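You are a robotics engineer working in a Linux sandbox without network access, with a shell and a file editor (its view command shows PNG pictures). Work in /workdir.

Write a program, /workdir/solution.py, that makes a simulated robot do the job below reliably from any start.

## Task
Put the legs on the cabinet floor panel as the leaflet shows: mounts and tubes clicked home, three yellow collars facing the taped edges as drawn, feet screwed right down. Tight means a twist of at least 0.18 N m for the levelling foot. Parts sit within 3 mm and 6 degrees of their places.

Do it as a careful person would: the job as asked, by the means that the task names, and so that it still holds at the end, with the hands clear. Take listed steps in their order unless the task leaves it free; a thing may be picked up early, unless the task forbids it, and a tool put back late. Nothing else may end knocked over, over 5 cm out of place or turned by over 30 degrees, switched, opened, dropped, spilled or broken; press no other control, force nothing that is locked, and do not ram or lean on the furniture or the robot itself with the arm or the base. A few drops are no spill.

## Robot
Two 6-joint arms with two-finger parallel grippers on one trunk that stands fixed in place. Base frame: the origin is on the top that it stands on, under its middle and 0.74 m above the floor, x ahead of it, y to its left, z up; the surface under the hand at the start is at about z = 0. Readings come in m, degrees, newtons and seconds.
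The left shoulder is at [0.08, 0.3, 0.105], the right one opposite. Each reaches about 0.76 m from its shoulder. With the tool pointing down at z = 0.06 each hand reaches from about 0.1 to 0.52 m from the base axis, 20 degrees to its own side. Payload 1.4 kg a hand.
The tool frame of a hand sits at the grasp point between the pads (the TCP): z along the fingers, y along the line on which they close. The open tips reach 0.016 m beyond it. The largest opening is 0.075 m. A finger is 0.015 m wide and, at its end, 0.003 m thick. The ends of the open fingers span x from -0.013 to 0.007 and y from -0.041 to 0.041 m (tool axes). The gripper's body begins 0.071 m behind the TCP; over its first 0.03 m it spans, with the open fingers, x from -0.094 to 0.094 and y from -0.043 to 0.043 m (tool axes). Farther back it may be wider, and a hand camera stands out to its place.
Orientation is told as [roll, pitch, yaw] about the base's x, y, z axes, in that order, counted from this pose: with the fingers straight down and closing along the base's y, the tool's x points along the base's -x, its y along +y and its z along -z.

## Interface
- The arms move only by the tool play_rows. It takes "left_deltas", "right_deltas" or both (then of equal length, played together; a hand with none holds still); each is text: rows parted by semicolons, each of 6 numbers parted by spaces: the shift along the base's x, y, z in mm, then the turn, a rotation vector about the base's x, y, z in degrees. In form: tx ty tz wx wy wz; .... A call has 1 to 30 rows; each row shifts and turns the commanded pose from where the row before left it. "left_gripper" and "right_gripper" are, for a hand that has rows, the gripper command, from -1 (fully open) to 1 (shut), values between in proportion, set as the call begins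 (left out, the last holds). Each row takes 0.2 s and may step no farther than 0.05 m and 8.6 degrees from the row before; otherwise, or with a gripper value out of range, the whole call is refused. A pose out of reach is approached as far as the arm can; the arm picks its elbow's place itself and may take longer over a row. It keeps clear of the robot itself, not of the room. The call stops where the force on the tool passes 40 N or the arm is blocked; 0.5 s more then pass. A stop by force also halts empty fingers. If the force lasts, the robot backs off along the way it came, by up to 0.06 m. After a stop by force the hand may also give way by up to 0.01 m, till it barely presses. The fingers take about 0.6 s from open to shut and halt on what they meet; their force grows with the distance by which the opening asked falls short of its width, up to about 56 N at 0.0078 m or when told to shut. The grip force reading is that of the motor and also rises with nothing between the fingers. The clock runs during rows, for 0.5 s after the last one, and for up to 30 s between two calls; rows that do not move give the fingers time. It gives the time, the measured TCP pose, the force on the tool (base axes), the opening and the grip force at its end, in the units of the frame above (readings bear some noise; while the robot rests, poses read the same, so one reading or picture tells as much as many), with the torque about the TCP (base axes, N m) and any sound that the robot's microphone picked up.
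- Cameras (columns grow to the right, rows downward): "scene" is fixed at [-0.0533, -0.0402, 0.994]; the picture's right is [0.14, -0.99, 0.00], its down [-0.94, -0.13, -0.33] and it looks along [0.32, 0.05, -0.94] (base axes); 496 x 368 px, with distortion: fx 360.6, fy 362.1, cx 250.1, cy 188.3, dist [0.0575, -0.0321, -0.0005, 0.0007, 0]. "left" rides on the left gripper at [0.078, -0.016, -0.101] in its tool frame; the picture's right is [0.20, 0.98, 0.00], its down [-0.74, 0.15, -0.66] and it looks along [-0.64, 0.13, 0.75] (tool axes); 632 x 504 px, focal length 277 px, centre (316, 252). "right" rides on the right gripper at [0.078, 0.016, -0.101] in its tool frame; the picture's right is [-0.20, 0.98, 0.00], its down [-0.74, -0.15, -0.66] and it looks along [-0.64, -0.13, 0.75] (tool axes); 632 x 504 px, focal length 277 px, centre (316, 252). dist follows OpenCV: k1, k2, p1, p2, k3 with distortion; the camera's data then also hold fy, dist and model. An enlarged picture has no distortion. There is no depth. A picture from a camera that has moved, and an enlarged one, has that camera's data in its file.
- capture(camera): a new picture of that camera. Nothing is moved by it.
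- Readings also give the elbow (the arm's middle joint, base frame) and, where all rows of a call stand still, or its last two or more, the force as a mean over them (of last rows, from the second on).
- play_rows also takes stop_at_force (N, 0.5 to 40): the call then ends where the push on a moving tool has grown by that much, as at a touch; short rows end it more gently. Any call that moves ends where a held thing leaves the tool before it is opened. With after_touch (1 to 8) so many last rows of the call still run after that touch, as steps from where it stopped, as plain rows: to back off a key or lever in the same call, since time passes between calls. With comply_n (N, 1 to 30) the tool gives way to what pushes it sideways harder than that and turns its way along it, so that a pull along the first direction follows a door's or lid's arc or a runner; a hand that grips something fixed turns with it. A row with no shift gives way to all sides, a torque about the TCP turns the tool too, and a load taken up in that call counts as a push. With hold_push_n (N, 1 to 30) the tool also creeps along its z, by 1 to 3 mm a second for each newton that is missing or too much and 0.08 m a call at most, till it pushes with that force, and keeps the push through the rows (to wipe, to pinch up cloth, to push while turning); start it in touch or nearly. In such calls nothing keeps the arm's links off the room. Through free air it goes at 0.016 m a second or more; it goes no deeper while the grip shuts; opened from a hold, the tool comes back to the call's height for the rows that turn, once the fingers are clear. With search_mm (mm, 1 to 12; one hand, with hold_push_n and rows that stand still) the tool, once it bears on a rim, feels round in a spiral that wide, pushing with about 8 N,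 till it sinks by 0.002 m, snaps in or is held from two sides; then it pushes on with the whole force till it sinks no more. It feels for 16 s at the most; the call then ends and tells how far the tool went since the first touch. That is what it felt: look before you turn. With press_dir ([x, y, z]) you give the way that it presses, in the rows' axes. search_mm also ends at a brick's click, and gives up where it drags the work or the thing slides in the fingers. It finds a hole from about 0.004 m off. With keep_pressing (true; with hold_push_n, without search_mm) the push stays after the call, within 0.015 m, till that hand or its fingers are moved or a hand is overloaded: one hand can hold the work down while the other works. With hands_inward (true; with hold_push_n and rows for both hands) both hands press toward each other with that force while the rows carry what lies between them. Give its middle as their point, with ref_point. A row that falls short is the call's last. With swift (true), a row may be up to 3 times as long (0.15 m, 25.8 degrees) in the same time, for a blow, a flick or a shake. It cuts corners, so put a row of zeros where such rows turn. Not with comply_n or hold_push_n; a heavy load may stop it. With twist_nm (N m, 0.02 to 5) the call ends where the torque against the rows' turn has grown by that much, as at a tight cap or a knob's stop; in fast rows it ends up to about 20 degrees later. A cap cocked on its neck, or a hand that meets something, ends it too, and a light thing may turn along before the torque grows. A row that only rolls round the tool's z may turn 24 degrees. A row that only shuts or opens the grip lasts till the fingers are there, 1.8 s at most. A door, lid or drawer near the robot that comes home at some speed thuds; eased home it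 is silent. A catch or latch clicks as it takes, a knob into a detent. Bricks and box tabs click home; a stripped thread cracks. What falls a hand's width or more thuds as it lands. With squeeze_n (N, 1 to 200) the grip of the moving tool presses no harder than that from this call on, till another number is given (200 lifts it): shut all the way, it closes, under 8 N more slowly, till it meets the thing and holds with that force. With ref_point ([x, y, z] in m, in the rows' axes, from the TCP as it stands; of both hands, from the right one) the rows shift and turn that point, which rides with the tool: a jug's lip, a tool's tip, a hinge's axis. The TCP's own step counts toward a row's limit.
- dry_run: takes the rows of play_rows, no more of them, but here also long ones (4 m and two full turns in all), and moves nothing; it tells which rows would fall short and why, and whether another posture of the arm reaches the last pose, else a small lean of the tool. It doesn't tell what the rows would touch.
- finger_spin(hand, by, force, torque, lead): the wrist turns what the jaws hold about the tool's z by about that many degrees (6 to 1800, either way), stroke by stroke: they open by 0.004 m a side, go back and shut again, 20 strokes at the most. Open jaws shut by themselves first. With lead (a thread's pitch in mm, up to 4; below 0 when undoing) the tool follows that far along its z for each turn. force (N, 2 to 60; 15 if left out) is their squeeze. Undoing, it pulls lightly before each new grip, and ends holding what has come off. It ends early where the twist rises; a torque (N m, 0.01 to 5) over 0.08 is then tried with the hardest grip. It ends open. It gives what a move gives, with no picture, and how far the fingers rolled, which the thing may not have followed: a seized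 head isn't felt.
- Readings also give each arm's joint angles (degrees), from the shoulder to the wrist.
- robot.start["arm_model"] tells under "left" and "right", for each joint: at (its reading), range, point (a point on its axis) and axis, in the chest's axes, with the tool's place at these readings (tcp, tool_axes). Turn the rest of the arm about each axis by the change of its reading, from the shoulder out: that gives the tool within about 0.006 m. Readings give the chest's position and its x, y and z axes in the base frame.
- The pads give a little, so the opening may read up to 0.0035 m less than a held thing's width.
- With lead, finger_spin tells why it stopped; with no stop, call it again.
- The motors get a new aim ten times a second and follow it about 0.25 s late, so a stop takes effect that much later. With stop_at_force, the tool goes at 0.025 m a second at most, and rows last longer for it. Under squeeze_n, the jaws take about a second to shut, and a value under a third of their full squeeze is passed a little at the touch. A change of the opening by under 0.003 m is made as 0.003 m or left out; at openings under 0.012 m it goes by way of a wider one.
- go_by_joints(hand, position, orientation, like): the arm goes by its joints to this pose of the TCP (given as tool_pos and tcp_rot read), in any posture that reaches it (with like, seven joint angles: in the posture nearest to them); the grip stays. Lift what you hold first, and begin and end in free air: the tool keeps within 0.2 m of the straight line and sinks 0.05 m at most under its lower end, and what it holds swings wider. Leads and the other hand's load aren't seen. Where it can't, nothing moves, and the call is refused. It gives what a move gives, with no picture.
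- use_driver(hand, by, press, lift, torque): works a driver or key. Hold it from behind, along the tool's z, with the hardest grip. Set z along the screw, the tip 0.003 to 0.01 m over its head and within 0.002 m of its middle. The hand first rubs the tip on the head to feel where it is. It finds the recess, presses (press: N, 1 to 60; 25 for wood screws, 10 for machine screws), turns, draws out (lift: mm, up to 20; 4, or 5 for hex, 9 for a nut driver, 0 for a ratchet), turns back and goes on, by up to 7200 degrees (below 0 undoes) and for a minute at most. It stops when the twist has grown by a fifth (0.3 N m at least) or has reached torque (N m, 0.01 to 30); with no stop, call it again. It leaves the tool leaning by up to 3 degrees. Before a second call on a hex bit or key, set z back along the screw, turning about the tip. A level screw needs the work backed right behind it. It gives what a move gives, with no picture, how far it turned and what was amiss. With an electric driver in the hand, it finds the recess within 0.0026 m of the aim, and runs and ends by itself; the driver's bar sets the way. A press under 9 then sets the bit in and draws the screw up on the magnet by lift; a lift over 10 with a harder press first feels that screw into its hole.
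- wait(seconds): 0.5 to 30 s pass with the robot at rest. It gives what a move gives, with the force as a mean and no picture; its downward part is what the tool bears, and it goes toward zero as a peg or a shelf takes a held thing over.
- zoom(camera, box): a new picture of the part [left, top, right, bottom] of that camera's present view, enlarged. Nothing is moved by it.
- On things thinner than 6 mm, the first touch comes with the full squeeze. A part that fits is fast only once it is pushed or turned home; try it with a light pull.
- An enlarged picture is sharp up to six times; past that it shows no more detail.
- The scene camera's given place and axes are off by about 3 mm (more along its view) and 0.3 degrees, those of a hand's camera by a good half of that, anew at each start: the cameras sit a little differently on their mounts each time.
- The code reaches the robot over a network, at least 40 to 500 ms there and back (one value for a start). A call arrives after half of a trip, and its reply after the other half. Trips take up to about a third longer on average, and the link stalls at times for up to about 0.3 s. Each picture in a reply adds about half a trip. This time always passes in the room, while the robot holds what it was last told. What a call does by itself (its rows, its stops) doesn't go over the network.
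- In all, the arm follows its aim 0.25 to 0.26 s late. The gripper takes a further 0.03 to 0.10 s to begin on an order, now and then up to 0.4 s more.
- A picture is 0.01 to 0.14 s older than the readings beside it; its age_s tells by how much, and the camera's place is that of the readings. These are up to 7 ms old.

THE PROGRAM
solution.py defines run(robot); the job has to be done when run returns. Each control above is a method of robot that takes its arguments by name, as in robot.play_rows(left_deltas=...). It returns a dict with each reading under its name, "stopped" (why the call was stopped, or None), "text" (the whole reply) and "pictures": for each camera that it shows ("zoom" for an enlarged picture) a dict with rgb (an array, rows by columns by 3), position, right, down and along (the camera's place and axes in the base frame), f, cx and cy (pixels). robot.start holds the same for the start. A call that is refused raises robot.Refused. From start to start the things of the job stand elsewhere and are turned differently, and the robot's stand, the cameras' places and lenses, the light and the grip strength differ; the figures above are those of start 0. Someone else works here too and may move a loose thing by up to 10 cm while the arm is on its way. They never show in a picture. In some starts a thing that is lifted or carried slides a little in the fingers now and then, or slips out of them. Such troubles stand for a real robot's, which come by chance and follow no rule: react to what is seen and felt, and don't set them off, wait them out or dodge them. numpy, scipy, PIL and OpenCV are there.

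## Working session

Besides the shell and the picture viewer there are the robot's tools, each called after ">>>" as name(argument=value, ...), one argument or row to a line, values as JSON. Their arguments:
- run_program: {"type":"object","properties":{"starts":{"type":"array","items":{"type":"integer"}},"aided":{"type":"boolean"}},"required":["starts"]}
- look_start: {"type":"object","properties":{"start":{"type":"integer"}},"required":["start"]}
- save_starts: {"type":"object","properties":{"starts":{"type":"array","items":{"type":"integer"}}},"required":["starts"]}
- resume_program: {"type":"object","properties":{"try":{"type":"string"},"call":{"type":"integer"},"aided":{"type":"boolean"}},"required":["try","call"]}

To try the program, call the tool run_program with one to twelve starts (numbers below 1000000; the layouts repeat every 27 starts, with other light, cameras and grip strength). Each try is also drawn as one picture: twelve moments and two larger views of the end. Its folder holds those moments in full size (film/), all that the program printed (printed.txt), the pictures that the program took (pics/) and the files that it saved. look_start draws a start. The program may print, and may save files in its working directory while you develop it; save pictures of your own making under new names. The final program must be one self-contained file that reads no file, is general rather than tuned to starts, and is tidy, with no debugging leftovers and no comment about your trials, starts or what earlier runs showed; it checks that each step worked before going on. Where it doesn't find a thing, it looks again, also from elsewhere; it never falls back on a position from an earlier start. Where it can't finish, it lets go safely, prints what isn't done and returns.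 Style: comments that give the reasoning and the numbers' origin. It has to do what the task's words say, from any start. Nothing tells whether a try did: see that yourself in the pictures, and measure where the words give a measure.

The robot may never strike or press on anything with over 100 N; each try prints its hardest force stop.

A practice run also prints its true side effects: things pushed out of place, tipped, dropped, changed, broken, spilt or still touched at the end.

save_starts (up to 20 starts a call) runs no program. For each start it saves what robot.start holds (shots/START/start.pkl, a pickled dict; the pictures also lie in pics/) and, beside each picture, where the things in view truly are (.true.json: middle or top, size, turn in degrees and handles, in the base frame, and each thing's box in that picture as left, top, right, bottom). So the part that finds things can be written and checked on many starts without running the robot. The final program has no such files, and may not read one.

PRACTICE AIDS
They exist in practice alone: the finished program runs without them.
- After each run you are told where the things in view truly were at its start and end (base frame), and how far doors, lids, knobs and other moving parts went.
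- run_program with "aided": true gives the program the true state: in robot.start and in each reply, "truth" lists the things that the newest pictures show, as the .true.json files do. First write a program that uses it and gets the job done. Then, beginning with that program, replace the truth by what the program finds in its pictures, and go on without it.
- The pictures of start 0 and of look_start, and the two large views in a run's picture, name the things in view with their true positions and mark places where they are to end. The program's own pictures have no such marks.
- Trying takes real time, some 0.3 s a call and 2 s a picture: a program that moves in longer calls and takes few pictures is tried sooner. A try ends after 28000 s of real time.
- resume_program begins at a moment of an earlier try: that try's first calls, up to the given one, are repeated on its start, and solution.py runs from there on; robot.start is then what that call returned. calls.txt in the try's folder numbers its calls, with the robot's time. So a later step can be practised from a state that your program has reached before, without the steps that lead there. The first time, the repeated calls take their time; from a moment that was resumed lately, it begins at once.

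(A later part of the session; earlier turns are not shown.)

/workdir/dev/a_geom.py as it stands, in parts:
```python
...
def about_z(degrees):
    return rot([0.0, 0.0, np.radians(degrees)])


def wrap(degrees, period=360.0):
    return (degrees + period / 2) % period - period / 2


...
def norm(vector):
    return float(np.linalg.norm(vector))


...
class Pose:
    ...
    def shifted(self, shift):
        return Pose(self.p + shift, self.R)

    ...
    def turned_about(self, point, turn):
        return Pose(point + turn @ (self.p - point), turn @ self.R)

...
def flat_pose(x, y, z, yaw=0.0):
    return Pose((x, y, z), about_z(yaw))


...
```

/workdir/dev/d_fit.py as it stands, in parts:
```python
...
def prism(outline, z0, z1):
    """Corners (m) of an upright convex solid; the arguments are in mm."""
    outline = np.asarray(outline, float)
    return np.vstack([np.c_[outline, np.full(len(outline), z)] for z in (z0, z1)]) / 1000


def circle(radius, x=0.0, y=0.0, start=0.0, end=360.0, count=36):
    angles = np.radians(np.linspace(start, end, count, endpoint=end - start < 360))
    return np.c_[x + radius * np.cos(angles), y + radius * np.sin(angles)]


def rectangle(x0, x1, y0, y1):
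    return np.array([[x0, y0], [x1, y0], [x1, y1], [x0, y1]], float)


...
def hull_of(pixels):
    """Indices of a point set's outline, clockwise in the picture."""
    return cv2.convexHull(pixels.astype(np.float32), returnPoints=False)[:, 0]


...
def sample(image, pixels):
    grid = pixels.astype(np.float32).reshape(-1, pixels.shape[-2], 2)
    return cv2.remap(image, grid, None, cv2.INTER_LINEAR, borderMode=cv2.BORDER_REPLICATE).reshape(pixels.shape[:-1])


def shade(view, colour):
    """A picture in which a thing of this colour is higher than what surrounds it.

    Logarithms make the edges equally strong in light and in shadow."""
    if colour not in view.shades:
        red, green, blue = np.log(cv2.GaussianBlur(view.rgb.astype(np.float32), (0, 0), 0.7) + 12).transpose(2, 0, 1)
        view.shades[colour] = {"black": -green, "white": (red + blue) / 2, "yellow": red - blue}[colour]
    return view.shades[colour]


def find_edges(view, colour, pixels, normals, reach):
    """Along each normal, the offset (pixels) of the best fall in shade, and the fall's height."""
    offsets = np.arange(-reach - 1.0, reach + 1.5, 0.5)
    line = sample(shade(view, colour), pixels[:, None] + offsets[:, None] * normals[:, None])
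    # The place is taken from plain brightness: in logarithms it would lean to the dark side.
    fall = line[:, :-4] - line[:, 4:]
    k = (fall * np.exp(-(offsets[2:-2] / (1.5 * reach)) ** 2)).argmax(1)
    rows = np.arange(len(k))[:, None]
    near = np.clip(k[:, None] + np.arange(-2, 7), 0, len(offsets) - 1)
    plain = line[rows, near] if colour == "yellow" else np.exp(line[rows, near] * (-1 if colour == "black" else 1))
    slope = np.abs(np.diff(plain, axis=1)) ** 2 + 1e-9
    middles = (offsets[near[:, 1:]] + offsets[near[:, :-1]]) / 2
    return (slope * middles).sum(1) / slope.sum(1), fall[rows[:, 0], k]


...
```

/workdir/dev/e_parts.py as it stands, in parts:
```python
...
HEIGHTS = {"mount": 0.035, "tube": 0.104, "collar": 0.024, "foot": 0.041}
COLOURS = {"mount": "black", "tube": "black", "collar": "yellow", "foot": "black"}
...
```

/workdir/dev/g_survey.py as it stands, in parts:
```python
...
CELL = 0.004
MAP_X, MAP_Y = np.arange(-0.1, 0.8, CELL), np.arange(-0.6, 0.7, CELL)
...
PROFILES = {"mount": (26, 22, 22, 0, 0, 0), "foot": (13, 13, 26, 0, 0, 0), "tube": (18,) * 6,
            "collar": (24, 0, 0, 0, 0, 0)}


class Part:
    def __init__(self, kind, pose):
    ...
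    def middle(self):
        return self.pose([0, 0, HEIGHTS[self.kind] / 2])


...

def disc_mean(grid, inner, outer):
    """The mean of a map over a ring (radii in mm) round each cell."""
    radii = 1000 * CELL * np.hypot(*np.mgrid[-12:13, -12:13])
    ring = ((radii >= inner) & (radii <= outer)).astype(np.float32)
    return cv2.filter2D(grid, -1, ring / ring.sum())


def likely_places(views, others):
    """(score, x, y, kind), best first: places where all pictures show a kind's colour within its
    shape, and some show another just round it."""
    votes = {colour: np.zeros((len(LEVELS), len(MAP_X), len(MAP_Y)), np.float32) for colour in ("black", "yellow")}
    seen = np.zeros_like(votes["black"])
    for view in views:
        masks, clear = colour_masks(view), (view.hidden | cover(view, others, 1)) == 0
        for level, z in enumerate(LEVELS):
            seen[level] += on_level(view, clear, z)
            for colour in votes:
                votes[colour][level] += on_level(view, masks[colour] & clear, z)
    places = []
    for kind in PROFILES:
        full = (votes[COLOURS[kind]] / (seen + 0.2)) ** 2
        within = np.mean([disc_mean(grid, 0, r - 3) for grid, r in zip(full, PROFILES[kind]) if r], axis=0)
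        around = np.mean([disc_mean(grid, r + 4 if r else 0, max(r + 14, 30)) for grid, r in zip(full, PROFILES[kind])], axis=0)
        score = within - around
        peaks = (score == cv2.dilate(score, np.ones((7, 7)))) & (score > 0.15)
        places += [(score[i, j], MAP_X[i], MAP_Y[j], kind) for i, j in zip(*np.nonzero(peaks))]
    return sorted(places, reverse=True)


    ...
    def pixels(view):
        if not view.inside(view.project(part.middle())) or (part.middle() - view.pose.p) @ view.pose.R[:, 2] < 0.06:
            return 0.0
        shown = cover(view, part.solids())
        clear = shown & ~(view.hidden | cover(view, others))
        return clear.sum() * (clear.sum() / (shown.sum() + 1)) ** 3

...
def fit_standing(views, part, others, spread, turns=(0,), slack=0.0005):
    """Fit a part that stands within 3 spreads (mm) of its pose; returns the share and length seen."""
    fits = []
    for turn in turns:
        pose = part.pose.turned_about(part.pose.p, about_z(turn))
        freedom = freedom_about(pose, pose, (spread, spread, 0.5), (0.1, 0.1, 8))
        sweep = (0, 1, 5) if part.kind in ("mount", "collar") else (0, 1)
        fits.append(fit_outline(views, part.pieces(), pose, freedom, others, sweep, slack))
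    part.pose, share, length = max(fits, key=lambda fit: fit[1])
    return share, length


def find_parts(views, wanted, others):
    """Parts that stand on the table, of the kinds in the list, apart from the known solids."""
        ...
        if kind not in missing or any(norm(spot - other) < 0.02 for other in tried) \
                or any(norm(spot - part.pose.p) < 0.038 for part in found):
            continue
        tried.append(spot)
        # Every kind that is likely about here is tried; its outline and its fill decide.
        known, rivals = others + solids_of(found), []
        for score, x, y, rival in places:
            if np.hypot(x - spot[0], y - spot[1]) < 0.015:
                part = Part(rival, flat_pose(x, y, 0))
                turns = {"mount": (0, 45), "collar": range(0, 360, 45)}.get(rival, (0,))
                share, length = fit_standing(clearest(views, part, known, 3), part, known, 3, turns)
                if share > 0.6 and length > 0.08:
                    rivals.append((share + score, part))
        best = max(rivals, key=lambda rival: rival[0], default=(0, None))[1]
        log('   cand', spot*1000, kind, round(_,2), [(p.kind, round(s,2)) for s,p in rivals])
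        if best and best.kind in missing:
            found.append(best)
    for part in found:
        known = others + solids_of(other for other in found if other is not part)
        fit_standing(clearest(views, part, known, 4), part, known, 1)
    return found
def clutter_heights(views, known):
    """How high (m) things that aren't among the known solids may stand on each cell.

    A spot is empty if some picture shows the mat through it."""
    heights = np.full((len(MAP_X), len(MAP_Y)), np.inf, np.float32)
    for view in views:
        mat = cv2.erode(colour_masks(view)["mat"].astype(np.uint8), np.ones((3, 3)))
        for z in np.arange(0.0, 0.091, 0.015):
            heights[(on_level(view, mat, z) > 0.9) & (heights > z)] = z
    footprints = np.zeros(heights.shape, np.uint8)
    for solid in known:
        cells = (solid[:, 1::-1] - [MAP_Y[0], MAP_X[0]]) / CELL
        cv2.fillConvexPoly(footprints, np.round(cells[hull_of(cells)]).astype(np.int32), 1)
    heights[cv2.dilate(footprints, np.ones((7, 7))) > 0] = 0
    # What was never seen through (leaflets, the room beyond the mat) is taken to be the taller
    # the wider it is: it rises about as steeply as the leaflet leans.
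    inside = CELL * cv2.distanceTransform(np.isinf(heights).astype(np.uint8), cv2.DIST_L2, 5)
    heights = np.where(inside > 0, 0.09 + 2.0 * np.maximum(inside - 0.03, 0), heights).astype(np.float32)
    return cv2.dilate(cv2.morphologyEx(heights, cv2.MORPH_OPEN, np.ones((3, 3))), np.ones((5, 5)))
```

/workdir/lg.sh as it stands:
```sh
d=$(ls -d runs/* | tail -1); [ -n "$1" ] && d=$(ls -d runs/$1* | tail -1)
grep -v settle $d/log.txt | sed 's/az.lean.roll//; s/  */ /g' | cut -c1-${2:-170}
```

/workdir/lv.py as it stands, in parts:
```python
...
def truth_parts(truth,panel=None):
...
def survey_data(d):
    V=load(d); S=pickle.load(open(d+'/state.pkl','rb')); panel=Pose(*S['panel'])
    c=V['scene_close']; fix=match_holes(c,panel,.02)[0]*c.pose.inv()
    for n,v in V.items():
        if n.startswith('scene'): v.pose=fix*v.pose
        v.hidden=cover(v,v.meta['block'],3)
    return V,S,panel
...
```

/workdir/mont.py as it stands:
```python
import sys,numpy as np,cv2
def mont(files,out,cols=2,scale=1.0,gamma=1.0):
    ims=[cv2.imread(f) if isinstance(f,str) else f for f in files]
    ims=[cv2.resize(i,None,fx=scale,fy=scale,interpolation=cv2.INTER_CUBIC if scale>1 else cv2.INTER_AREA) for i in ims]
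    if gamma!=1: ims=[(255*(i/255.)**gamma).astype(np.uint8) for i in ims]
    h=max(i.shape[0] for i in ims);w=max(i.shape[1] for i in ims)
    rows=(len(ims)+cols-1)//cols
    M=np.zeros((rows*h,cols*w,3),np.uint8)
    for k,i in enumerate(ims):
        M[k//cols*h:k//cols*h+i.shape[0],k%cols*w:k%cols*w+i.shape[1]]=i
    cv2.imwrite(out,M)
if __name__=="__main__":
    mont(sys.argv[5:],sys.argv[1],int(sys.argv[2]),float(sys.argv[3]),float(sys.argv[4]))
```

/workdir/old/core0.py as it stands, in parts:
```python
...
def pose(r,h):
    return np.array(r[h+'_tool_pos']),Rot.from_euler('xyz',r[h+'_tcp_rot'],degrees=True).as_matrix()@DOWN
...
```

View /workdir/v/a.png

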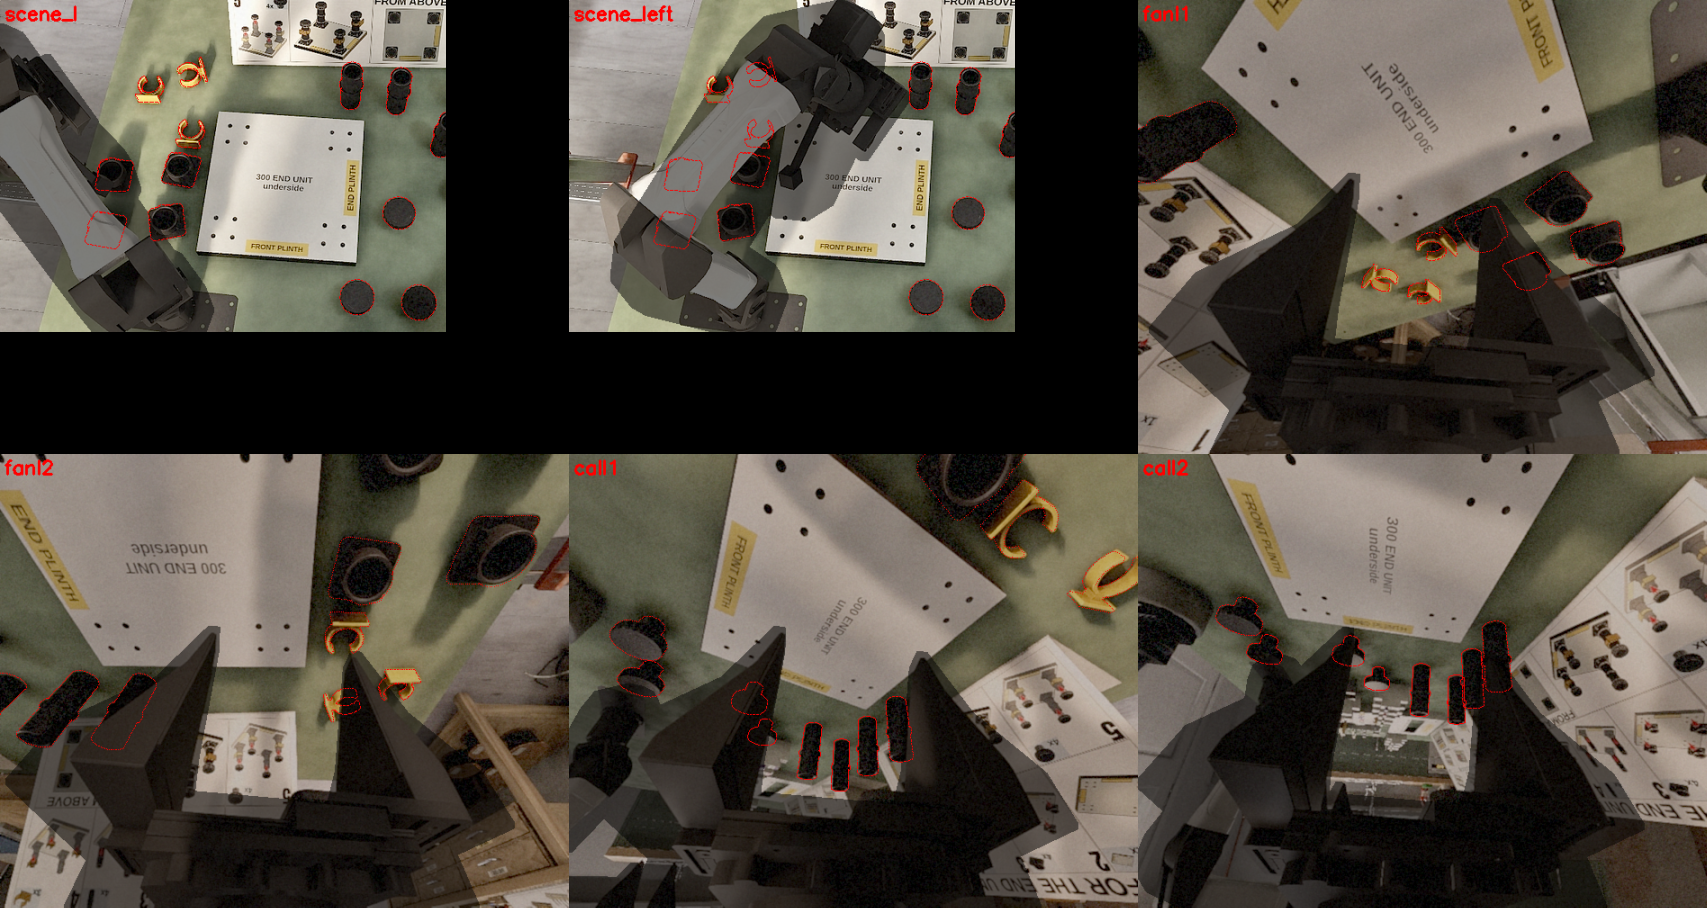

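```bash
cd /workdir && python3 - <<'EOF'
s=open('dev/d_fit.py').read()
s=s.replace('''    line = sample(shade(view, colour), pixels[:, None] + offsets[:, None] * normals[:, None])
''','''    line = np.mean([sample(shade(view, colour), (pixels + side * normals[:, ::-1] * [1, -1])[:, None]
                           + offsets[:, None] * normals[:, None]) for side in (-1.5, 0, 1.5)], axis=0)
''')
s=s.replace("(0, 0), 0.7) + 12)","(0, 0), 0.7) + 8)")
open('dev/d_fit.py','w').write(s)
s=open('dev/g_survey.py').read()
s=s.replace('''        pose = part.pose.turned_about(part.pose.p, about_z(turn))
''','''        pose = part.pose.turned_about(part.middle(), about_z(turn))
''')
s=s.replace('''        return self.pose([0, 0, HEIGHTS[self.kind] / 2])''','''        return self.pose([-0.009 * (self.kind == "collar"), 0, HEIGHTS[self.kind] / 2])''')
s=s.replace('''                part = Part(rival, flat_pose(x, y, 0))
''','''                part = Part(rival, flat_pose(x, y, 0))
                part.pose = part.pose.shifted((part.pose.p - part.middle()) * [1, 1, 0])
''')
s=s.replace("if share > 0.6 and length > 0.08:","if share > 0.4 and share + score > 1.1 and length > 0.08:")
s=s.replace('''        peaks = (score == cv2.dilate(score, np.ones((7, 7)))) & (score > 0.15)
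''','''        peaks = (score == cv2.dilate(score, np.ones((7, 7)))) & (score > 0.15) & (robot == 0)
''')
s=s.replace('''    places = []
    for kind in PROFILES''','''    places, robot = [], footprints(ROBOT_STANDS, 0.015) | (MAP_X[:, None] < 0.03)
    for kind in PROFILES''')
a=s.index("    footprints = np.zeros(heights.shape"); b=s.index("    # What was never seen")
s=s[:a]+"    heights[footprints(known, 0.012)] = 0\n"+s[b:]
s=s.replace('''def disc_mean(''','''def footprints(solids, border):
    """The map's cells that lie under the solids or within the border (m) of them."""
    under = np.zeros((len(MAP_X), len(MAP_Y)), np.uint8)
    for solid in solids:
        cells = (solid[:, 1::-1] - [MAP_Y[0], MAP_X[0]]) / CELL
        cv2.fillConvexPoly(under, np.round(cells[hull_of(cells)]).astype(np.int32), 1)
    return cv2.dilate(under, np.ones((2 * round(border / CELL) + 1,) * 2)) > 0


def disc_mean(''')
s=s.replace("(robot == 0)","~robot")
s=s.replace('''"collar": (24, 0, 0, 0, 0, 0)}
''','''"collar": (24, 0, 0, 0, 0, 0)}
# The arms' base plates and the scene camera's pole.
ROBOT_STANDS = [prism(rectangle(24, 96, y - 100, y + 100), 0, 20) for y in (300, -300)] + [prism(circle(45), 0, 20)]
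''')
s=s.replace('np.ones((3, 3)))\n        for z in','np.ones((5, 5)))\n        for z in')
open('dev/g_survey.py','w').write(s)
EOF
cat > t.py <<'EOF'
from lv import *
import lv,time
lv.log=print if len(sys.argv)>2 else lambda *a:None
for d in sorted(glob.glob('runs/017_start'+(sys.argv[2] if len(sys.argv)>2 else '*'))):
    V,S,panel=survey_data(d); _,parts=truth_parts(S['truth'],panel)
    views=[v for n,v in V.items() if n[:4] not in('fanl','fanr') or n[4] in '012']
    if sys.argv[1]=='s': views=[v for n,v in V.items() if n[:5]=='scene']
    if sys.argv[1]=='h': views=[v for n,v in V.items() if n[:3]=='fan' and n[4] in '012']
    t=time.time(); F=find_parts(views,['mount']*4+['tube']*4+['foot']*4+['collar']*3,[]); print(d,len(F),len(parts),round(time.time()-t),end='')
    out=[]
    for f in F:
        k,P=min(parts,key=lambda kp:norm(kp[1].p-f.pose.p)); out.append(f"{f.kind[0]}{'' if k==f.kind else '!!'} {norm(P.p-f.pose.p)*1000:.0f}"+(f"/{wrap(P.yaw-f.pose.yaw,90 if k=='mount' else 360):.0f}" if k in('mount','collar') else ''))
    print('  ',', '.join(out))
EOF
python3 t.py a & python3 t.py s > /tmp/s.txt; python3 t.py h >>/tmp/s.txt; wait; cat /tmp/s.txt
```

```text
runs/017_start1 15 15 6   m 3/1, m 2/-1, m 2/0, t 2, m 2/0, t 2, t 1, c 1/-1, c 2/1, t 4, f 1, f 1, f 1, c 3/-1, f 2
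runs/017_start12 15 15 6   t 2, m 1/0, c 1/2, m 1/0, c 2/-1, m 1/-0, t 1, t 1, t 2, m 1/1, f 1, f 2, c 2/-1, f 1, f 2
runs/017_start19 15 15 5   m 4/-0, t 1, m 3/-0, m 4/-1, t 2, t 3, t 4, c 3/1, f 1, c 3/-2, m 2/0, f 1, f 2, c 2/2, f 2
runs/017_start2 15 15 5   t 1, m 4/0, f 2, m 3/-1, t 2, c 3/-2, t 2, m 4/0, t 3, f 0, m 4/-0, c 4/1, f 1, c 3/-1, f 1
runs/017_start4 15 15 5   m 2/0, t 3, t 1, m 2/1, t 1, m 3/-0, c 3/-0, t 2, f 1, c 1/-2, m 2/-0, c 3/-1, f 2, f 1, f 1
runs/017_start7 15 15 5   c 2/-0, m 8/0, t 1, f 1, t 2, t 1, m 6/-1, f 1, m 5/-0, m 1/-0, c 1/-1, f 1, t 1, f 1, c 2/-1
runs/017_start1 12 15 3   m 2/-0, f 1, f 2, f 1, f 1, t 1, t 1, t 1, t 2, m 2/-0, m 1/-0, m 2/-1
runs/017_start12 11 15 5   m 1/1, m 1/1, m!! 47, m 1/0, t 1, c 14/-84, c 1/3, t 1, f 1, t 1, c 3/-5
runs/017_start19 13 15 5   f 2, m!! 33, t!! 7, m 3/-1, t 2, t 1, t 2, f 1, m 3/-1, f!! 155, m 3/0, f 2, c 4/-4
runs/017_start2 11 15 5   f 2, f 1, f 2, t 1, t 2, t 2, t 1, m 3/-0, m 2/-1, m 3/0, m 3/-1
runs/017_start4 10 15 5   t 0, t 1, t 0, t 0, m 2/-0, m 2/0, m 2/1, f 0, f 1, m 1/0
runs/017_start7 12 15 5   f 0, f 1, f 1, t 1, t 1, t 1, m 1/-1, f 1, c 4/-10, m 2/-0, t 1, c 1/2
runs/017_start1 15 15 3   c 2/-3, t 3, c 2/-3, t 3, f 2, t 1, c 2/-0, f 2, t 4, f 4, m 3/1, m 2/0, m 3/0, m 2/-0, f 1
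runs/017_start12 15 15 3   t 2, t 1, f 2, c 1/3, c 3/1, f 1, t 3, f 1, t 1, m 1/1, m 1/0, c 1/3, f 2, m 91/-32, m 1/-0
runs/017_start19 15 15 3   t 1, m 5/-1, m 4/-0, c 4/0, t 4, m 5/-0, f 1, c 4/-3, t 3, f 2, t 1, f 1, m 2/0, c 3/1, f!! 228/88
runs/017_start2 12 15 4   t 0, t 1, f 0, f 1, c 3/-0, c 4/1, t 2, m 3/-1, c 3/-1, m 4/-0, f 3, m 4/-0
runs/017_start4 15 15 3   t 1, f 1, c 3/0, t 1, f 1, m 2/-0, f 2, t 2, c 3/1, m 3/0, c 1/1, f 2, m 3/-0, m 2/0, t 1
runs/017_start7 14 15 4   c 3/-1, f 1, f 1, t 1, f 1, t 2, t 2, c 2/1, t 1, m 2/-1, f 2, m 89/-6, m 2/0, m 1/-0
```

```bash
cd /workdir && python3 - <<'EOF'
s=open('dev/g_survey.py').read()
s=s.replace('''        full = (votes[COLOURS[kind]] / (seen + 0.2)) ** 2
''','''        full = (votes[COLOURS[kind]] / (seen + 0.1)) ** 2
        if kind == "collar":    # its ring is filled in
            full[0] = cv2.morphologyEx(full[0], cv2.MORPH_CLOSE, cv2.getStructuringElement(cv2.MORPH_ELLIPSE, (13, 13)))
''')
s=s.replace("rivals.append((share + score, part))","rivals.append((share + score, part)); part.q=(score,share,length)")
open('dev/g_survey.py','w').write(s)
s=open('t.py').read()
s=s[:s.index("    out=[]")]+'''    good=[];print()
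    for f in F:
        k,P=min(parts,key=lambda kp:norm(kp[1].p-f.pose.p))
        if k!=f.kind or norm(P.p-f.pose.p)>.01 or (k=='collar' and abs(wrap(P.yaw-f.pose.yaw))>10): print('    BAD',f.kind,f.pose.p*1000,k,np.array(f.q))
        else: good.append(f.q)
    g=np.array(good); print('    min',g.min(0),np.sort(g[:,0]+g[:,1])[:4])
'''
open('t.py','w').write(s)
EOF
python3 t.py a & python3 t.py s > /tmp/s.txt; python3 t.py h >>/tmp/s.txt; wait; cat /tmp/s.txt
```

```text
runs/017_start1 15 15 6
    min [0.58 0.7  0.47] [1.35 1.49 1.5  1.54]
runs/017_start12 15 15 5
    min [0.6  0.78 0.29] [1.43 1.49 1.57 1.58]
runs/017_start19 15 15 6
    min [0.47 0.77 0.32] [1.34 1.43 1.49 1.56]
runs/017_start2 15 15 6
    min [0.59 0.77 0.31] [1.49 1.51 1.53 1.58]
runs/017_start4 15 15 6
    min [0.49 0.73 0.31] [1.41 1.46 1.47 1.49]
runs/017_start7 15 15 6
    min [0.59 0.57 0.44] [1.28 1.36 1.41 1.47]
runs/017_start1 15 15 3
    min [0.49 0.57 0.18] [1.23 1.26 1.32 1.48]
runs/017_start12 11 15 5
    BAD mount [410.63 -19.54  -0.27] tube [0.7  0.49 0.57]
    min [0.53 0.65 0.38] [1.19 1.41 1.41 1.43]
runs/017_start19 15 15 3
    BAD mount [534.9  -82.51  -0.12] tube [0.69 0.45 0.79]
    BAD tube [ 194.96 -138.98   -0.01] foot [0.67 0.56 0.43]
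    BAD foot [649.98 -38.55   0.06] tube [0.62 0.56 0.46]
    BAD foot [291.34 422.92   0.03] mount [0.56 0.55 0.38]
    min [0.48 0.66 0.3 ] [1.39 1.39 1.4  1.47]
runs/017_start2 15 15 3
    BAD collar [455.74 427.22  -0.16] collar [0.7  0.67 0.85]
    min [0.5  0.56 0.19] [1.11 1.24 1.29 1.45]
runs/017_start4 13 15 5
    min [0.41 0.63 0.24] [1.36 1.38 1.39 1.41]
runs/017_start7 13 15 4
    BAD mount [ 527.02 -158.8    -0.12] tube [0.66 0.46 0.69]
    min [0.5  0.6  0.32] [1.33 1.34 1.43 1.45]
runs/017_start1 15 15 4
    min [0.47 0.68 0.19] [1.41 1.41 1.42 1.43]
runs/017_start12 15 15 3
    BAD mount [203.56 526.04   0.03] mount [0.52 0.71 0.16]
    min [0.49 0.66 0.21] [1.44 1.47 1.48 1.49]
runs/017_start19 15 15 3
    BAD mount [648.31 -68.16  -0.06] tube [0.62 0.52 0.23]
    BAD foot [610.94 472.27   0.35] collar [0.54 0.71 0.13]
    min [0.5  0.63 0.28] [1.35 1.42 1.46 1.48]
runs/017_start2 13 15 3
    BAD mount [  83.34 -117.6    -0.07] foot [0.61 0.52 0.23]
    min [0.42 0.68 0.24] [1.36 1.36 1.43 1.44]
runs/017_start4 15 15 3
    BAD foot [804.73 331.04   0.61] collar [0.6  0.52 0.1 ]
    min [0.51 0.65 0.25] [1.4  1.43 1.45 1.47]
runs/017_start7 14 15 4
    BAD mount [105.29 -97.66   0.05] foot [0.58 0.59 0.24]
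    BAD mount [203.36 523.6   -0.08] mount [0.53 0.69 0.16]
    min [0.52 0.56 0.25] [1.23 1.3  1.33 1.34]
```

```bash
cd /workdir && tail -n 40 old/e6.py old/e7.py old/e8.py old/e9.py | cut -c1-260; grep -l collar runs/01*/solution.py | head; 
```

```text
==> old/e6.py <==
def run(robot):
  try:
    panel,L,R=setup(robot); savestate(robot,L,R)
    for k,leg,lean in ((2,0,16),(3,2,8)):
        T=truth(robot,'mount')[k]; az=wrap(T['yaw'],90); part=flat_pose(*T['centre'][:2],0,az)
        goal=flat_pose(*(panel(LEG_PLACES[leg])-[0,0,.009]),panel.yaw)
        rel=fetch(L,'mount',part,az,lean,.035,.062,goal,panel.yaw,lean,.009,f'm{leg}',panel)
        z=hop(L,goal,rel,.009,0); press(L,goal.p,z); leave(L,.062,f'm{leg}')
    L.park()
    for k,leg,lean in ((1,0,24),(0,2,12)):
        T=truth(robot,'tube')[k]; t=panel(LEG_PLACES[leg])+[0,0,.004]; az=R.azimuth(T['centre']); az2=R.azimuth(t)
        part=flat_pose(*T['centre'][:2],0,az); goal=flat_pose(*t,az2)
        lean=max(lean,20)
        rel=fetch(R,'tube',part,az,lean,.092,.054,goal,az2,lean,.022,f't{leg}',panel)
        z=hop(R,goal,rel,.022,0); press(R,goal.p,z); leave(R,.054,f't{leg}')
    R.park()
  finally: dump()

==> old/e7.py <==
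def run(robot):
  try:
    panel,L,R=resume(robot,'011_start0')
    for k,leg,lean,yaw,daz in ((2,0,28,90,0),(1,2,12,0,0)):
        T=truth(robot,'collar')[k]; cy=T['yaw']+90; part=flat_pose(*T['centre'][:2],0,cy)*Pose((.0067,0,0))
        az=cy if leg==2 else cy-90; az2=panel.yaw+yaw+az-cy
        if leg==0: az=cy-90+10; az2=-40; 
        if leg==0: T=truth(robot,'collar')[0]; cy=T['yaw']+90; part=flat_pose(*T['centre'][:2],0,cy)*Pose((.0067,0,0)); az=cy-20
        goal=flat_pose(*(panel(LEG_PLACES[leg])+[0,0,.004+.062]),cy+az2-az)
        rel=fetch(L,'collar',part,az,lean,.013,.062,goal,az2,lean,.042,f'c{leg}',panel)
        z=hop(L,goal,rel,.042,0); save(f'on{leg}',L.look()); leave(L,.062,f'c{leg}')
    L.park()
    T=truth(robot,'foot')[2]; t=panel(LEG_PLACES[2])+[0,0,.108-.027]; az=R.azimuth(T['centre']); az2=R.azimuth(t)
    part=flat_pose(*T['centre'][:2],0,az); goal=flat_pose(*t,az2)
    held=pick(R,part.p+[0,0,.038],az,0,.072,up=.06,z=.19); rel=held.inv()*part
    R.goj(reachable(R,R.pose.p*[1,1,0]+[0,0,.22],az,0)); R.goj(reachable(R,t*[1,1,0]+[-.02,-.02,.22],az2,0))
    rel=in_hand(R,'foot',rel,'handf'); R.goj(reachable(R,t*[1,1,0]+[0,0,.18],az2,0))
    log('margin',R.kin.margin(R.kin.solve((goal*rel.inv()).raised(.03))))
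    R.settle(reachable(R,(goal*rel.inv()).raised(.031).p,az2,0)); save('over',R.look())
    z=hop(R,goal,rel,.027,0,2); save('in',R.look([160,70,475,322])); R.play([Z],grip=G(.07)); R.state(f'open {z()}'); save('loose',R.look([160,70,475,322]))
    save('scene',scene_zoom(robot,t,.2)) if 'scene' in robot.start.get('pictures',{}) else 0
    log(R.r['text'])
  finally: dump()

==> old/e8.py <==
def run(robot):
  try:
    panel,L,R=resume(robot,'011_start0')
    c=R.pose.p.copy(); az=R.azimuth(c); legtruth(robot,c)
    for i in range(3):
        P=tool_pose(c,az+30,0); R.go(P); R.settle(P,.001,3); R.state('at'); R.play([Z],grip=1,squeeze_n=10); R.state('grip'); R.look(); legtruth(robot,c)
        if i==0: R.play([[0,0,-5,0,0,0],Z]); R.state('load')
        for j in range(4):
            orbit(R,c,-15,-.0001); R.state('  turn')
        R.look(); legtruth(robot,c)
        if i==0: R.play([[0,0,5,0,0,0],Z])
        R.play([Z],grip=G(.068)); R.state('open')
    R.settle(tool_pose(c,az,0)); R.note(robot.finger_spin(hand='right',by=1200,force=10,torque=.3,lead=3)); R.state('spun'); R.look(); legtruth(robot,c)
  finally: dump()

==> old/e9.py <==
def run(robot):
  try:
    panel,L,R=resume(robot,'011_start0')
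    R.go(R.pose.raised(.025)); R.goj(reachable(R,R.pose.p*[1,1,0]+[0,0,.2],30,10))
    lean=28
    T=truth(robot,'foot')[3]; t=np.array([.376,-.036,.018+.108-.027]); az=R.azimuth(T['centre']); az2=R.azimuth(t)
    part=flat_pose(*T['centre'][:2],0,az); goal=flat_pose(*t,az2)
    rel=fetch(R,'foot',part,az,lean,.035,.072,goal,az2,lean,.027,'f',panel)
    z=hop(R,goal,rel,.027,0,4); R.play([Z],grip=G(.07)); R.state(f'open {z()}'); save('loose',R.look([160,70,475,322]))
    c=t+[0,0,.034+.009]
    for d in range(-80,81,20): log(d,R.kin.margin(R.kin.solve(tool_pose(c,az2+d,lean))))
    for i in range(12):
        orbit(R,c,wrap(az2+50-(heading(R.pose.R[:,1])-90))); P=tool_pose(c,az2+50,lean); R.settle(P,.001,3); R.play([Z],grip=1,squeeze_n=15); R.state('grip')
        R.play([[0,0,-4,0,0,0],Z])
        orbit(R,c,-100,-.0008,twist_nm=.2); R.state('  turn'); 
        if R.r['stopped']: break
        R.play([[0,0,4,0,0,0],Z]); R.play([Z],grip=G(.068)); c[2]-=.0008
        if i%2: R.look(); legtruth(robot,c)
    R.play([Z],grip=1,squeeze_n=40)
    for i in range(16):
        orbit(R,c,-3); R.state('  tight')
        if i%2: legtruth(robot,c)
        if 'heard' in R.r or R.torque[2]>1.3: break
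  finally: dump()
runs/010_start0/solution.py
runs/010_start4/solution.py
runs/011_start0/solution.py
runs/012_start0/solution.py
runs/013_start0/solution.py
runs/014_start0/solution.py
runs/015_start0/solution.py
runs/016_start1/solution.py
runs/016_start7/solution.py
runs/017_start1/solution.py
```

```bash
cd /workdir && sh lg.sh 013 150 | head -60; echo; sh lg.sh 015 150 | sed -n '8,40p;66,100p'; grep -v settle runs/011_start0/log.txt | sed 's/az.lean.roll//; s/  */ /g' | cut -c1-150 | sed -n '4,22p;48,70p'
```

```text
 ! 2.00 times; it has an f, cx and cy of its own : 
 ! 2.00 times; it has an f, cx and cy of its own : 
 ! 2.00 times; it has an f, cx and cy of its own : 
 ! 2.00 times; it has an f, cx and cy of its own : 
grip t 363.2 p [197.61 -31.23 148.82] [-237. -0.07 -0.24] F [-0.4 -3.5 -0.3] T [0.02 0.08 0.04] gap 0.053 16.8
 ! heard : pop
 turn t 365.6 p [196.72 -28.94 149.58] [64.26 -0.31 -0.55] F [3.1 4.2 2.8] T [-0.07 0.06 0.08] gap 0.053 16.6
 turn t 368.1 p [199.31 -28.91 149.21] [ 3.81 -0.3 -0.75] F [1.1 4.6 2.8] T [-0.09 -0.01 0.01] gap 0.053 16.7
[([0.192, -0.032, 0.098], -92.0), ([0.201, -0.033, 0.075], -58.0), ([0.201, -0.033, 0.13], -153.0), ([0.201, -0.033, 0.028], -92.0)]
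grip t 379.8 p [197.7 -31.47 145.77] [-236.98 0.13 -0.34] F [-1. -3. -0.8] T [0.06 0.07 0.05] gap 0.0527 16.1
 turn t 382.2 p [197.48 -30.17 145.44] [63.76 -0. -0.64] F [ 0.3 -0.6 -0.1] T [0. 0.04 0.05] gap 0.0527 16.0
 turn t 384.5 p [198.98 -28.61 145.15] [ 3.81 0.1 -1.14] F [-0.8 -1.2 0. ] T [0.02 0.01 0.14] gap 0.0527 16.4
[([0.192, -0.032, 0.098], -91.0), ([0.201, -0.033, 0.075], -58.0), ([0.201, -0.033, 0.129], 89.0), ([0.201, -0.033, 0.028], -92.0)]
grip t 395.3 p [197.59 -30.75 144.5 ] [-237.19 -0.07 -0.44] F [1.1 5.3 2.5] T [-0.1 0.01 -0.03] gap 0.0524 15.7
 turn t 397.7 p [197.7 -29.49 144.61] [63.56 0.3 -0.63] F [-2.4 -3. 0.4] T [-0.01 -0.02 0.07] gap 0.0524 16.6
 turn t 400.1 p [199.9 -27.97 143.99] [ 3.71 0.28 -1.46] F [-0.4 1.4 0.2] T [0.03 0. 0.03] gap 0.0524 16.4
[([0.192, -0.032, 0.098], -91.0), ([0.201, -0.033, 0.075], -58.0), ([0.201, -0.033, 0.128], -30.0), ([0.201, -0.033, 0.028], -92.0)]
grip t 410.8 p [197.57 -30.97 143.1 ] [-236.94 -0.07 -0.25] F [2.3 3.4 1.7] T [-0.08 0.09 0.08] gap 0.0527 16.3
 turn t 413.2 p [198.04 -29.18 143.2 ] [64.07 -0.32 -0.25] F [3.2 5.1 1.6] T [0.01 0.09 0.09] gap 0.0527 16.6
 turn t 415.6 p [200.64 -28.68 142.51] [ 4.02 -0.01 -0.74] F [0.3 1.4 0.2] T [0.05 0.02 0.06] gap 0.0527 16.8
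[([0.192, -0.032, 0.098], -91.0), ([0.201, -0.032, 0.075], -58.0), ([0.201, -0.032, 0.127], -148.0), ([0.201, -0.032, 0.028], -92.0)]
grip t 425.4 p [199.5 -31.13 142.61] [-237.07 -0.05 -0.08] F [-0.6 -0.1 -0.8] T [ 0.09 0.02 -0.04] gap 0.053 15.9
 turn t 427.8 p [197.94 -31.5 142.15] [63.97 -0.62 -0.35] F [-1.5 -1.9 0.7] T [-0.01 -0.02 0.07] gap 0.053 16.9
 turn t 430.1 p [197.85 -30.29 141.81] [ 3.92 -0.6 -0.56] F [0.7 1.9 0.4] T [-0.04 -0.01 0.05] gap 0.053 16.6
[([0.192, -0.032, 0.098], -92.0), ([0.201, -0.033, 0.075], -58.0), ([0.201, -0.033, 0.126], 93.0), ([0.201, -0.033, 0.028], -93.0)]
grip t 440.9 p [198.77 -29.89 142.16] [-236.97 0.04 -0.23] F [2.1 5. 2.5] T [-0.08 0.09 0.02] gap 0.0527 16.3
 turn t 443.3 p [198.86 -30.11 141.72] [64.26 0.28 -0.44] F [-3.5 -4.7 -0.8] T [0.05 0. 0.04] gap 0.0527 17.1
 turn t 445.7 p [199.4 -29.27 141.36] [ 4. -0.2 -1.15] F [0.7 0. 0.7] T [0.04 0. 0.04] gap 0.0527 16.6
[([0.192, -0.032, 0.098], -92.0), ([0.201, -0.033, 0.075], -58.0), ([0.201, -0.033, 0.125], -26.0), ([0.201, -0.033, 0.028], -92.0)]
grip t 456.5 p [197.78 -30.3 141.55] [-237.07 0.03 -0.14] F [1.2 0.8 0.2] T [-0.02 0.04 0.06] gap 0.0524 16.8
 turn t 458.9 p [197.34 -28.52 141.36] [63.96 -0.3 -0.44] F [-1.2 -1.2 0. ] T [-0.02 0.02 0.11] gap 0.0524 16.2
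 turn t 461.2 p [200.65 -27.38 141.17] [ 4.22 -0.11 -0.84] F [ 0. 0.8 -0.1] T [-0.03 -0.01 0.05] gap 0.0524 16.5
[([0.192, -0.032, 0.098], -91.0), ([0.201, -0.033, 0.075], -57.0), ([0.201, -0.033, 0.124], -144.0), ([0.201, -0.033, 0.028], -92.0)]
grip t 472.1 p [198.68 -30.08 140.39] [-236.86 0.24 -0.53] F [0. 1.1 1.3] T [ 0. 0.05 -0.01] gap 0.053 16.1
 turn t 474.5 p [198.78 -30.62 140.15] [63.96 -0.02 -0.54] F [-1.2 -1.4 0.2] T [-0.04 -0.01 0.05] gap 0.053 16.8
 turn t 476.9 p [198.84 -29.89 140.1 ] [ 3.91 -0.1 -0.94] F [1.7 2.3 1.1] T [0.02 0.04 0.05] gap 0.053 16.2
[([0.192, -0.032, 0.098], -92.0), ([0.201, -0.033, 0.075], -58.0), ([0.201, -0.033, 0.123], 97.0), ([0.201, -0.033, 0.028], -93.0)]
grip t 487.6 p [198.28 -29.69 140.63] [-236.86 -0.38 -0.31] F [1.9 3.6 2.5] T [-0.08 -0.02 0.08] gap 0.053 17.0
 turn t 490.0 p [199.61 -30.32 140.51] [64.06 -0.23 -0.25] F [-0.4 -1.2 -0.4] T [-0.03 0. 0.05] gap 0.053 16.7
 turn t 492.4 p [199.86 -30.6 139.73] [ 5.12 -0.14 -0.43] F [-0.2 2. 0.7] T [-0.1 -0.01 0.22] gap 0.053 16.8
[([0.192, -0.032, 0.098], -93.0), ([0.201, -0.033, 0.075], -58.0), ([0.201, -0.033, 0.122], -21.0), ([0.201, -0.033, 0.028], -93.0)]
grip t 503.4 p [198.43 -31.74 138.14] [-236.87 0.02 -0.15] F [0.3 0. 0.7] T [ 0.05 -0.01 -0.08] gap 0.0527 16.9
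 ! stopped : stopped in row 4 (right hand): the torque grew by the amount asked; the commanded pose is now the measured one
 ! stopped in row 4 (right hand) : the torque grew by the amount asked; the commanded pose is now the measured one
 turn t 505.0 p [197.76 -29.78 138.19] [-251.63 0.44 -0.42] F [0.8 0.5 0.9] T [ 0.04 -0.01 0.07] gap 0.0527 17.0
[([0.191, -0.031, 0.098], -92.0), ([0.201, -0.032, 0.075], -58.0), ([0.201, -0.032, 0.122], -35.0), ([0.201, -0.032, 0.028], -92.0)]

 sink z 9.5 t 506.3 p [374.46 -33.76 143.48] [ 38.92 -27.85 0.3 ] F [1.8 0.9 2.1] T [-0.12 0.2 0.02] gap 0.0527 56.1
 sink z 9.2 t 507.5 p [374.75 -33.97 143.2 ] [ 38.93 -28.25 0.29] F [1.3 1.5 6.7] T [-0.16 0.24 0.03] gap 0.0527 56.1
open 9.5 t 508.9 p [375.03 -33.94 143.51] [ 38.91 -28.25 0.26] F [ 0.6 0.4 -0.5] T [ 0.03 -0.03 0.02] gap 0.0697 0.0
-80 1.1133264971218835
-60 15.502423280514469
-40 26.54216702393292
-20 33.28705688952694
0 35.437417314127444
20 32.94199879600486
40 25.801433120176092
60 14.32334327193745
80 -0.4555942568385102
grip t 515.2 p [373.31 -36.81 142.22] [ 89.81 -28.26 0.8 ] F [ 0.3 -0.3 2.2] T [-0.02 0.02 -0.02] gap 0.0524 15.6
 turn t 520.4 p [372.69 -34.72 141.29] [ -9.67 -26.6 0.42] F [-3. -2. 0.4] T [ 0.3 -0.08 0.03] gap 0.0524 15.1
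 ! heard : pop
 ! heard : snap
grip t 530.5 p [374.49 -35.62 142.1 ] [-269.96 -27.93 0.08] F [1. 0.6 0.2] T [-0.02 0.01 0.02] gap 0.053 14.9
 turn t 534.9 p [374.34 -34.79 141.15] [ -9.46 -27.9 -0.11] F [-2.8 -1.5 1. ] T [-0.02 -0.04 0.01] gap 0.053 14.6
 [(' tube', [0.377, -0.036, 0.074], -52.0, 0), ('mount', [0.377, -0.036, 0.027], -91.0, 0), (' foot', [0.377, -0.036, 0.128], 106.0, 0)]
grip t 545.3 p [374.5 -36.32 139.43] [ 89.91 -27.97 0.81] F [5.2 2.8 3.1] T [-0.01 0.06 0.07] gap 0.0527 15.2
 turn t 549.7 p [374.2 -35.32 138.28] [ -9.73 -27.01 0.69] F [-4.1 -5.6 0.9] T [ 0.23 -0.06 0.03] gap 0.0527 15.8
grip t 556.9 p [374.45 -36.31 138.65] [ 89.77 -27.97 0.64] F [-1.2 0.4 -1.4] T [ 0.04 0. -0.01] gap 0.0527 14.2
 turn t 562.0 p [374.1 -35.21 137.48] [ -9.36 -26.92 0.43] F [-2. -1.7 0.7] T [ 0.13 -0.03 0.08] gap 0.0527 13.6
 [(' tube', [0.377, -0.036, 0.074], -52.0, 0), ('mount', [0.377, -0.036, 0.027], -91.0, 0), (' foot', [0.377, -0.036, 0.126], -92.0, 0)]
grip t 573.4 p [374.49 -36.62 138.11] [ 89.98 -27.95 0.38] F [ 0.6 0.5 -0.2] T [ 0.04 0.05 -0.05] gap 0.053 13.4
 turn t 578.6 p [373.03 -33.83 137.45] [-10.01 -26.79 -0.19] F [-3.1 -4.6 -0.4] T [ 0.45 -0.1 0.08] gap 0.053 13.8
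grip t 588.8 p [374.67 -36.53 137.7 ] [ 89.96 -27.76 0.66] F [-1.7 -0.5 -0.1] T [0.03 0. 0.01] gap 0.0524 14.1
 turn t 594.0 p [373.3 -34.52 137.08] [ -9.22 -26.92 0.52] F [-2.2 -2.6 -1.1] T [ 0.02 -0.05 0.1 ] gap 0.0524 13.3
 [(' tube', [0.378, -0.036, 0.074], -52.0, 0), ('mount', [0.378, -0.036, 0.027], -91.0, 0), (' foot', [0.378, -0.036, 0.125], 69.0, 0)]
grip t 605.3 p [374.89 -36.62 139.28] [-269.97 -28.45 -0.07] F [ 0.5 -0.2 1.6] T [ 0. -0.01 0.01] gap 0.053 14.4
 turn t 609.7 p [374.02 -35.44 138.23] [ -9. -28.11 -0.2 ] F [-2.1 -2.5 0.4] T [-0.04 0. 0.07] gap 0.053 14.0
grip t 618.4 p [375.12 -37.25 135.17] [-269.89 -27.86 0.38] F [-5.1 -2.5 -1.3] T [ 0.06 -0.14 -0.03] gap 0.0527 13.4
 turn t 623.6 p [373.92 -35.45 134.52] [ -8.81 -27.64 0.69] F [-1.8 -1.6 0.5] T [-0.05 0.08 0.07] gap 0.0527 13.6
 tight t 688.3 p [370.71 -31.93 133.1 ] [-19.55 -27.21 0.28] F [ 0. -0.6 -0.2] T [-0.19 0.3 0.52] gap 0.052 37.0
 [(' tube', [0.373, -0.032, 0.074], -72.0, 0), ('mount', [0.373, -0.032, 0.027], -111.0, 0), (' foot', [0.373, -0.032, 0.121], -75.0, 0)]
 tight t 690.5 p [371.2 -30.75 132.75] [-22.25 -27.14 0.14] F [-3.6 -6.9 -3.7] T [0.21 0.02 0.79] gap 0.052 37.1
 tight t 691.5 p [372.04 -30.93 132.53] [-25.67 -27.06 -0. ] F [-4.7 -6.4 -3.7] T [ 0.36 -0.29 0.85] gap 0.052 37.1
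 [(' tube', [0.375, -0.032, 0.074], -79.0, 0), ('mount', [0.375, -0.032, 0.027], -117.0, 0), (' foot', [0.375, -0.032, 0.121], -81.0, 0)]
 tight t 693.6 p [373.82 -29.55 132.93] [-28.99 -26.99 0.2 ] F [ 0.6 -0.9 -1. ] T [0.05 0.07 0.6 ] gap 0.052 36.9
 tight t 694.5 p [373.3 -28.85 132.99] [-31.69 -26.83 0.23] F [-1.5 -2.6 -0.5] T [ 0.02 -0.12 0.74] gap 0.052 36.4
 [(' tube', [0.375, -0.029, 0.074], -85.0, 0), ('mount', [0.375, -0.029, 0.027], -123.0, 0), (' foot', [0.375, -0.029, 0.121], -87.0, 0)]
shut t 75.2 p [292.26 245.87 34.19] [ 8.92 -16.21 -0.07] F [0.2 0.1 1. ] T [ 0. -0.01 0. ] gap 0.0422 54.9
up t 77.0 p [289.77 246.05 88.93] [ 8.91 -15.41 0.27] F [ 0.4 0. -1.5] T [-0.01 -0.02 0.02] gap 0.0422 55.6
 in hand mount 1.0 [-0.62 -2.38 0.41] [ 0.42 -0.53 -0.33]
hop [-0.19 0.3 ] [ 0.14 -0.45] z 6.0 t 89.5 p [376.15 -32.85 49.38] [ -1.31 -16.13 0.11] F [ 1.3 -1.9 0.9] T [-0.01 0.01 -0.01] gap 0.0422 56.0
hop [-0.58 -0.32] [-0.08 -0.43] z 1.9 t 95.2 p [376.1 -32.88 45.3 ] [ -1.29 -15.83 0.18] F [0.2 0.1 0.5] T [0.03 0.01 0.03] gap 0.0422 56.1
 sink z 0.7 t 96.4 p [376.51 -33.05 44.1 ] [ -1.29 -15.83 0.18] F [ 0.5 -0.2 3.9] T [ 0.08 0.05 -0.01] gap 0.0422 55.7
press 8 z -0.9 t 97.8 p [376.31 -32.76 42.5 ] [ -1.38 -15.73 0.37] F [0.7 0.1 9.7] T [0.16 0.1 0.04] gap 0.0422 55.9
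press 14 z -1.9 t 99.2 p [375.97 -32.13 41.54] [ -1.43 -15.53 0.57] F [-0.9 -0.2 15.2] T [ 0.05 0. -0.02] gap 0.0422 55.4
press 20 z -2.7 t 100.6 p [375.52 -31.87 40.71] [ -1.43 -15.54 0.57] F [ 0.1 -0.1 20.9] T [ 0.07 0. -0.02] gap 0.0422 55.8
press 24 z -4.7 t 102.0 p [374.65 -30.56 38.73] [ -1.51 -15.09 1. ] F [-1. 1.9 24. ] T [ 0.01 -0.04 0.05] gap 0.0422 56.1
 ! heard : snap
press 28 z -10.5 t 103.3 p [373.62 -29.81 32.93] [ -1.49 -14.52 1.52] F [-2.1 1.6 25.9] T [-0.14 -0.28 0.03] gap 0.0422 55.0
unloaded z -1.0 t 105.3 p [376.66 -32.98 42.48] [ -1.38 -15.71 0.5 ] F [-1.7 1.9 2.3] T [ 0.05 -0.04 -0.03] gap 0.0422 55.6
open t 106.3 p [376.74 -33.42 40.77] [ -1.42 -15.79 0.35] F [0.6 1.2 1. ] T [0.04 0.01 0. ] gap 0.0619 0.2
at t 119.0 p [286.83 343.66 34.89] [-14.09 -7.99 -0.34] F [-1. 0.5 1. ] T [ 0.02 -0.01 -0.03] gap 0.0619 0.1
shut t 120.5 p [286.28 343.65 33.99] [-14.03 -7.99 -0.24] F [0. 0.1 1.4] T [-0.07 0.02 0.01] gap 0.0422 55.4
up t 122.2 p [283.92 343.29 91.98] [-14.05 -7.64 -0.44] F [-0.7 -0.5 -0.9] T [-0.02 -0.02 0.01] gap 0.0422 55.8
 in hand mount 1.0 [ 0.84 -1.93 -0.28] [0.1 0.13 0.4 ]
hop [-0.21 0.24] [-0.24 0.01] z 2.5 t 133.3 p [201.43 -29.77 45.32] [-0.42 -7.97 -0.27] F [-0.6 2.3 -1.2] T [ 0.04 -0.01 0. ] gap 0.0422 55.6
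shut t 203.8 p [ 373.44 -122.09 92.45] [ 29.4 -20.1 0.13] F [ 0. -0.2 1.1] T [-0.01 0.02 0.01] gap 0.035 55.9
up t 206.2 p [ 374.15 -121.42 200.31] [ 29.38 -20.01 0.02] F [-3.6 -1.2 -3.2] T [-0.02 -0.04 -0.02] gap 0.035 55.9
 in hand tube 0.89 [ 1.51 0.35 -0.23] [-1.78 -0.03 -0.77]
hop [-0.6 -0.4] [-0.17 0.91] z 18.1 t 216.6 p [198.64 -29.25 132.82] [ 60.82 -20.47 -1.22] F [0.8 1.5 0.4] T [-0.02 0.05 0. ] gap 0.0347 56.0
 sink z 11.6 t 217.8 p [198.42 -29.18 126.33] [ 60.88 -20.37 -1.32] F [ 1. 0.5 -0.6] T [-0.02 0. 0.01] gap 0.0347 55.5
 sink z 6.0 t 219.0 p [198.77 -29.28 120.73] [ 60.84 -20.47 -1.31] F [ 0.3 0.4 -0.6] T [-0.04 0.01 -0.01] gap 0.0347 55.2
 sink z 0.9 t 220.2 p [199.05 -29.48 115.64] [ 60.83 -20.67 -1.35] F [0.6 3.3 3.3] T [-0.12 0.07 -0.05] gap 0.0347 55.3
press 8 z 0.0 t 221.6 p [198.78 -29.95 114.76] [ 60.85 -20.48 -1.31] F [0.9 1.6 8.9] T [-0.09 0.04 -0.04] gap 0.0347 55.6
press 14 z -0.5 t 223.0 p [198.29 -30.19 114.27] [ 60.79 -20.28 -1.26] F [-0.3 0.2 14.8] T [-0.11 0.05 -0.02] gap 0.0347 55.9
press 20 z -1.6 t 224.4 p [196.99 -30.97 113.13] [ 60.93 -20.18 -1.2 ] F [ 1.7 -0.6 18.2] T [-0.03 0.06 0.09] gap 0.0347 54.5
 ! heard : snap
press 24 z -5.9 t 225.9 p [196.39 -31.43 108.8 ] [ 61.22 -19.31 -0.92] F [ 1.2 -0.8 21.7] T [0.13 0.22 0.11] gap 0.0347 54.8
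unloaded z -0.5 t 227.9 p [198.19 -28.85 114.28] [ 61.08 -20.86 -0.85] F [ 1.1 -2.3 -4. ] T [0.28 0.38 0.11] gap 0.0347 54.1
open t 229.3 p [198.5 -28.95 114.12] [ 61.03 -20.77 -0.66] F [0.6 0.3 0.6] T [ 0.03 -0.02 0.02] gap 0.0537 0.1
```

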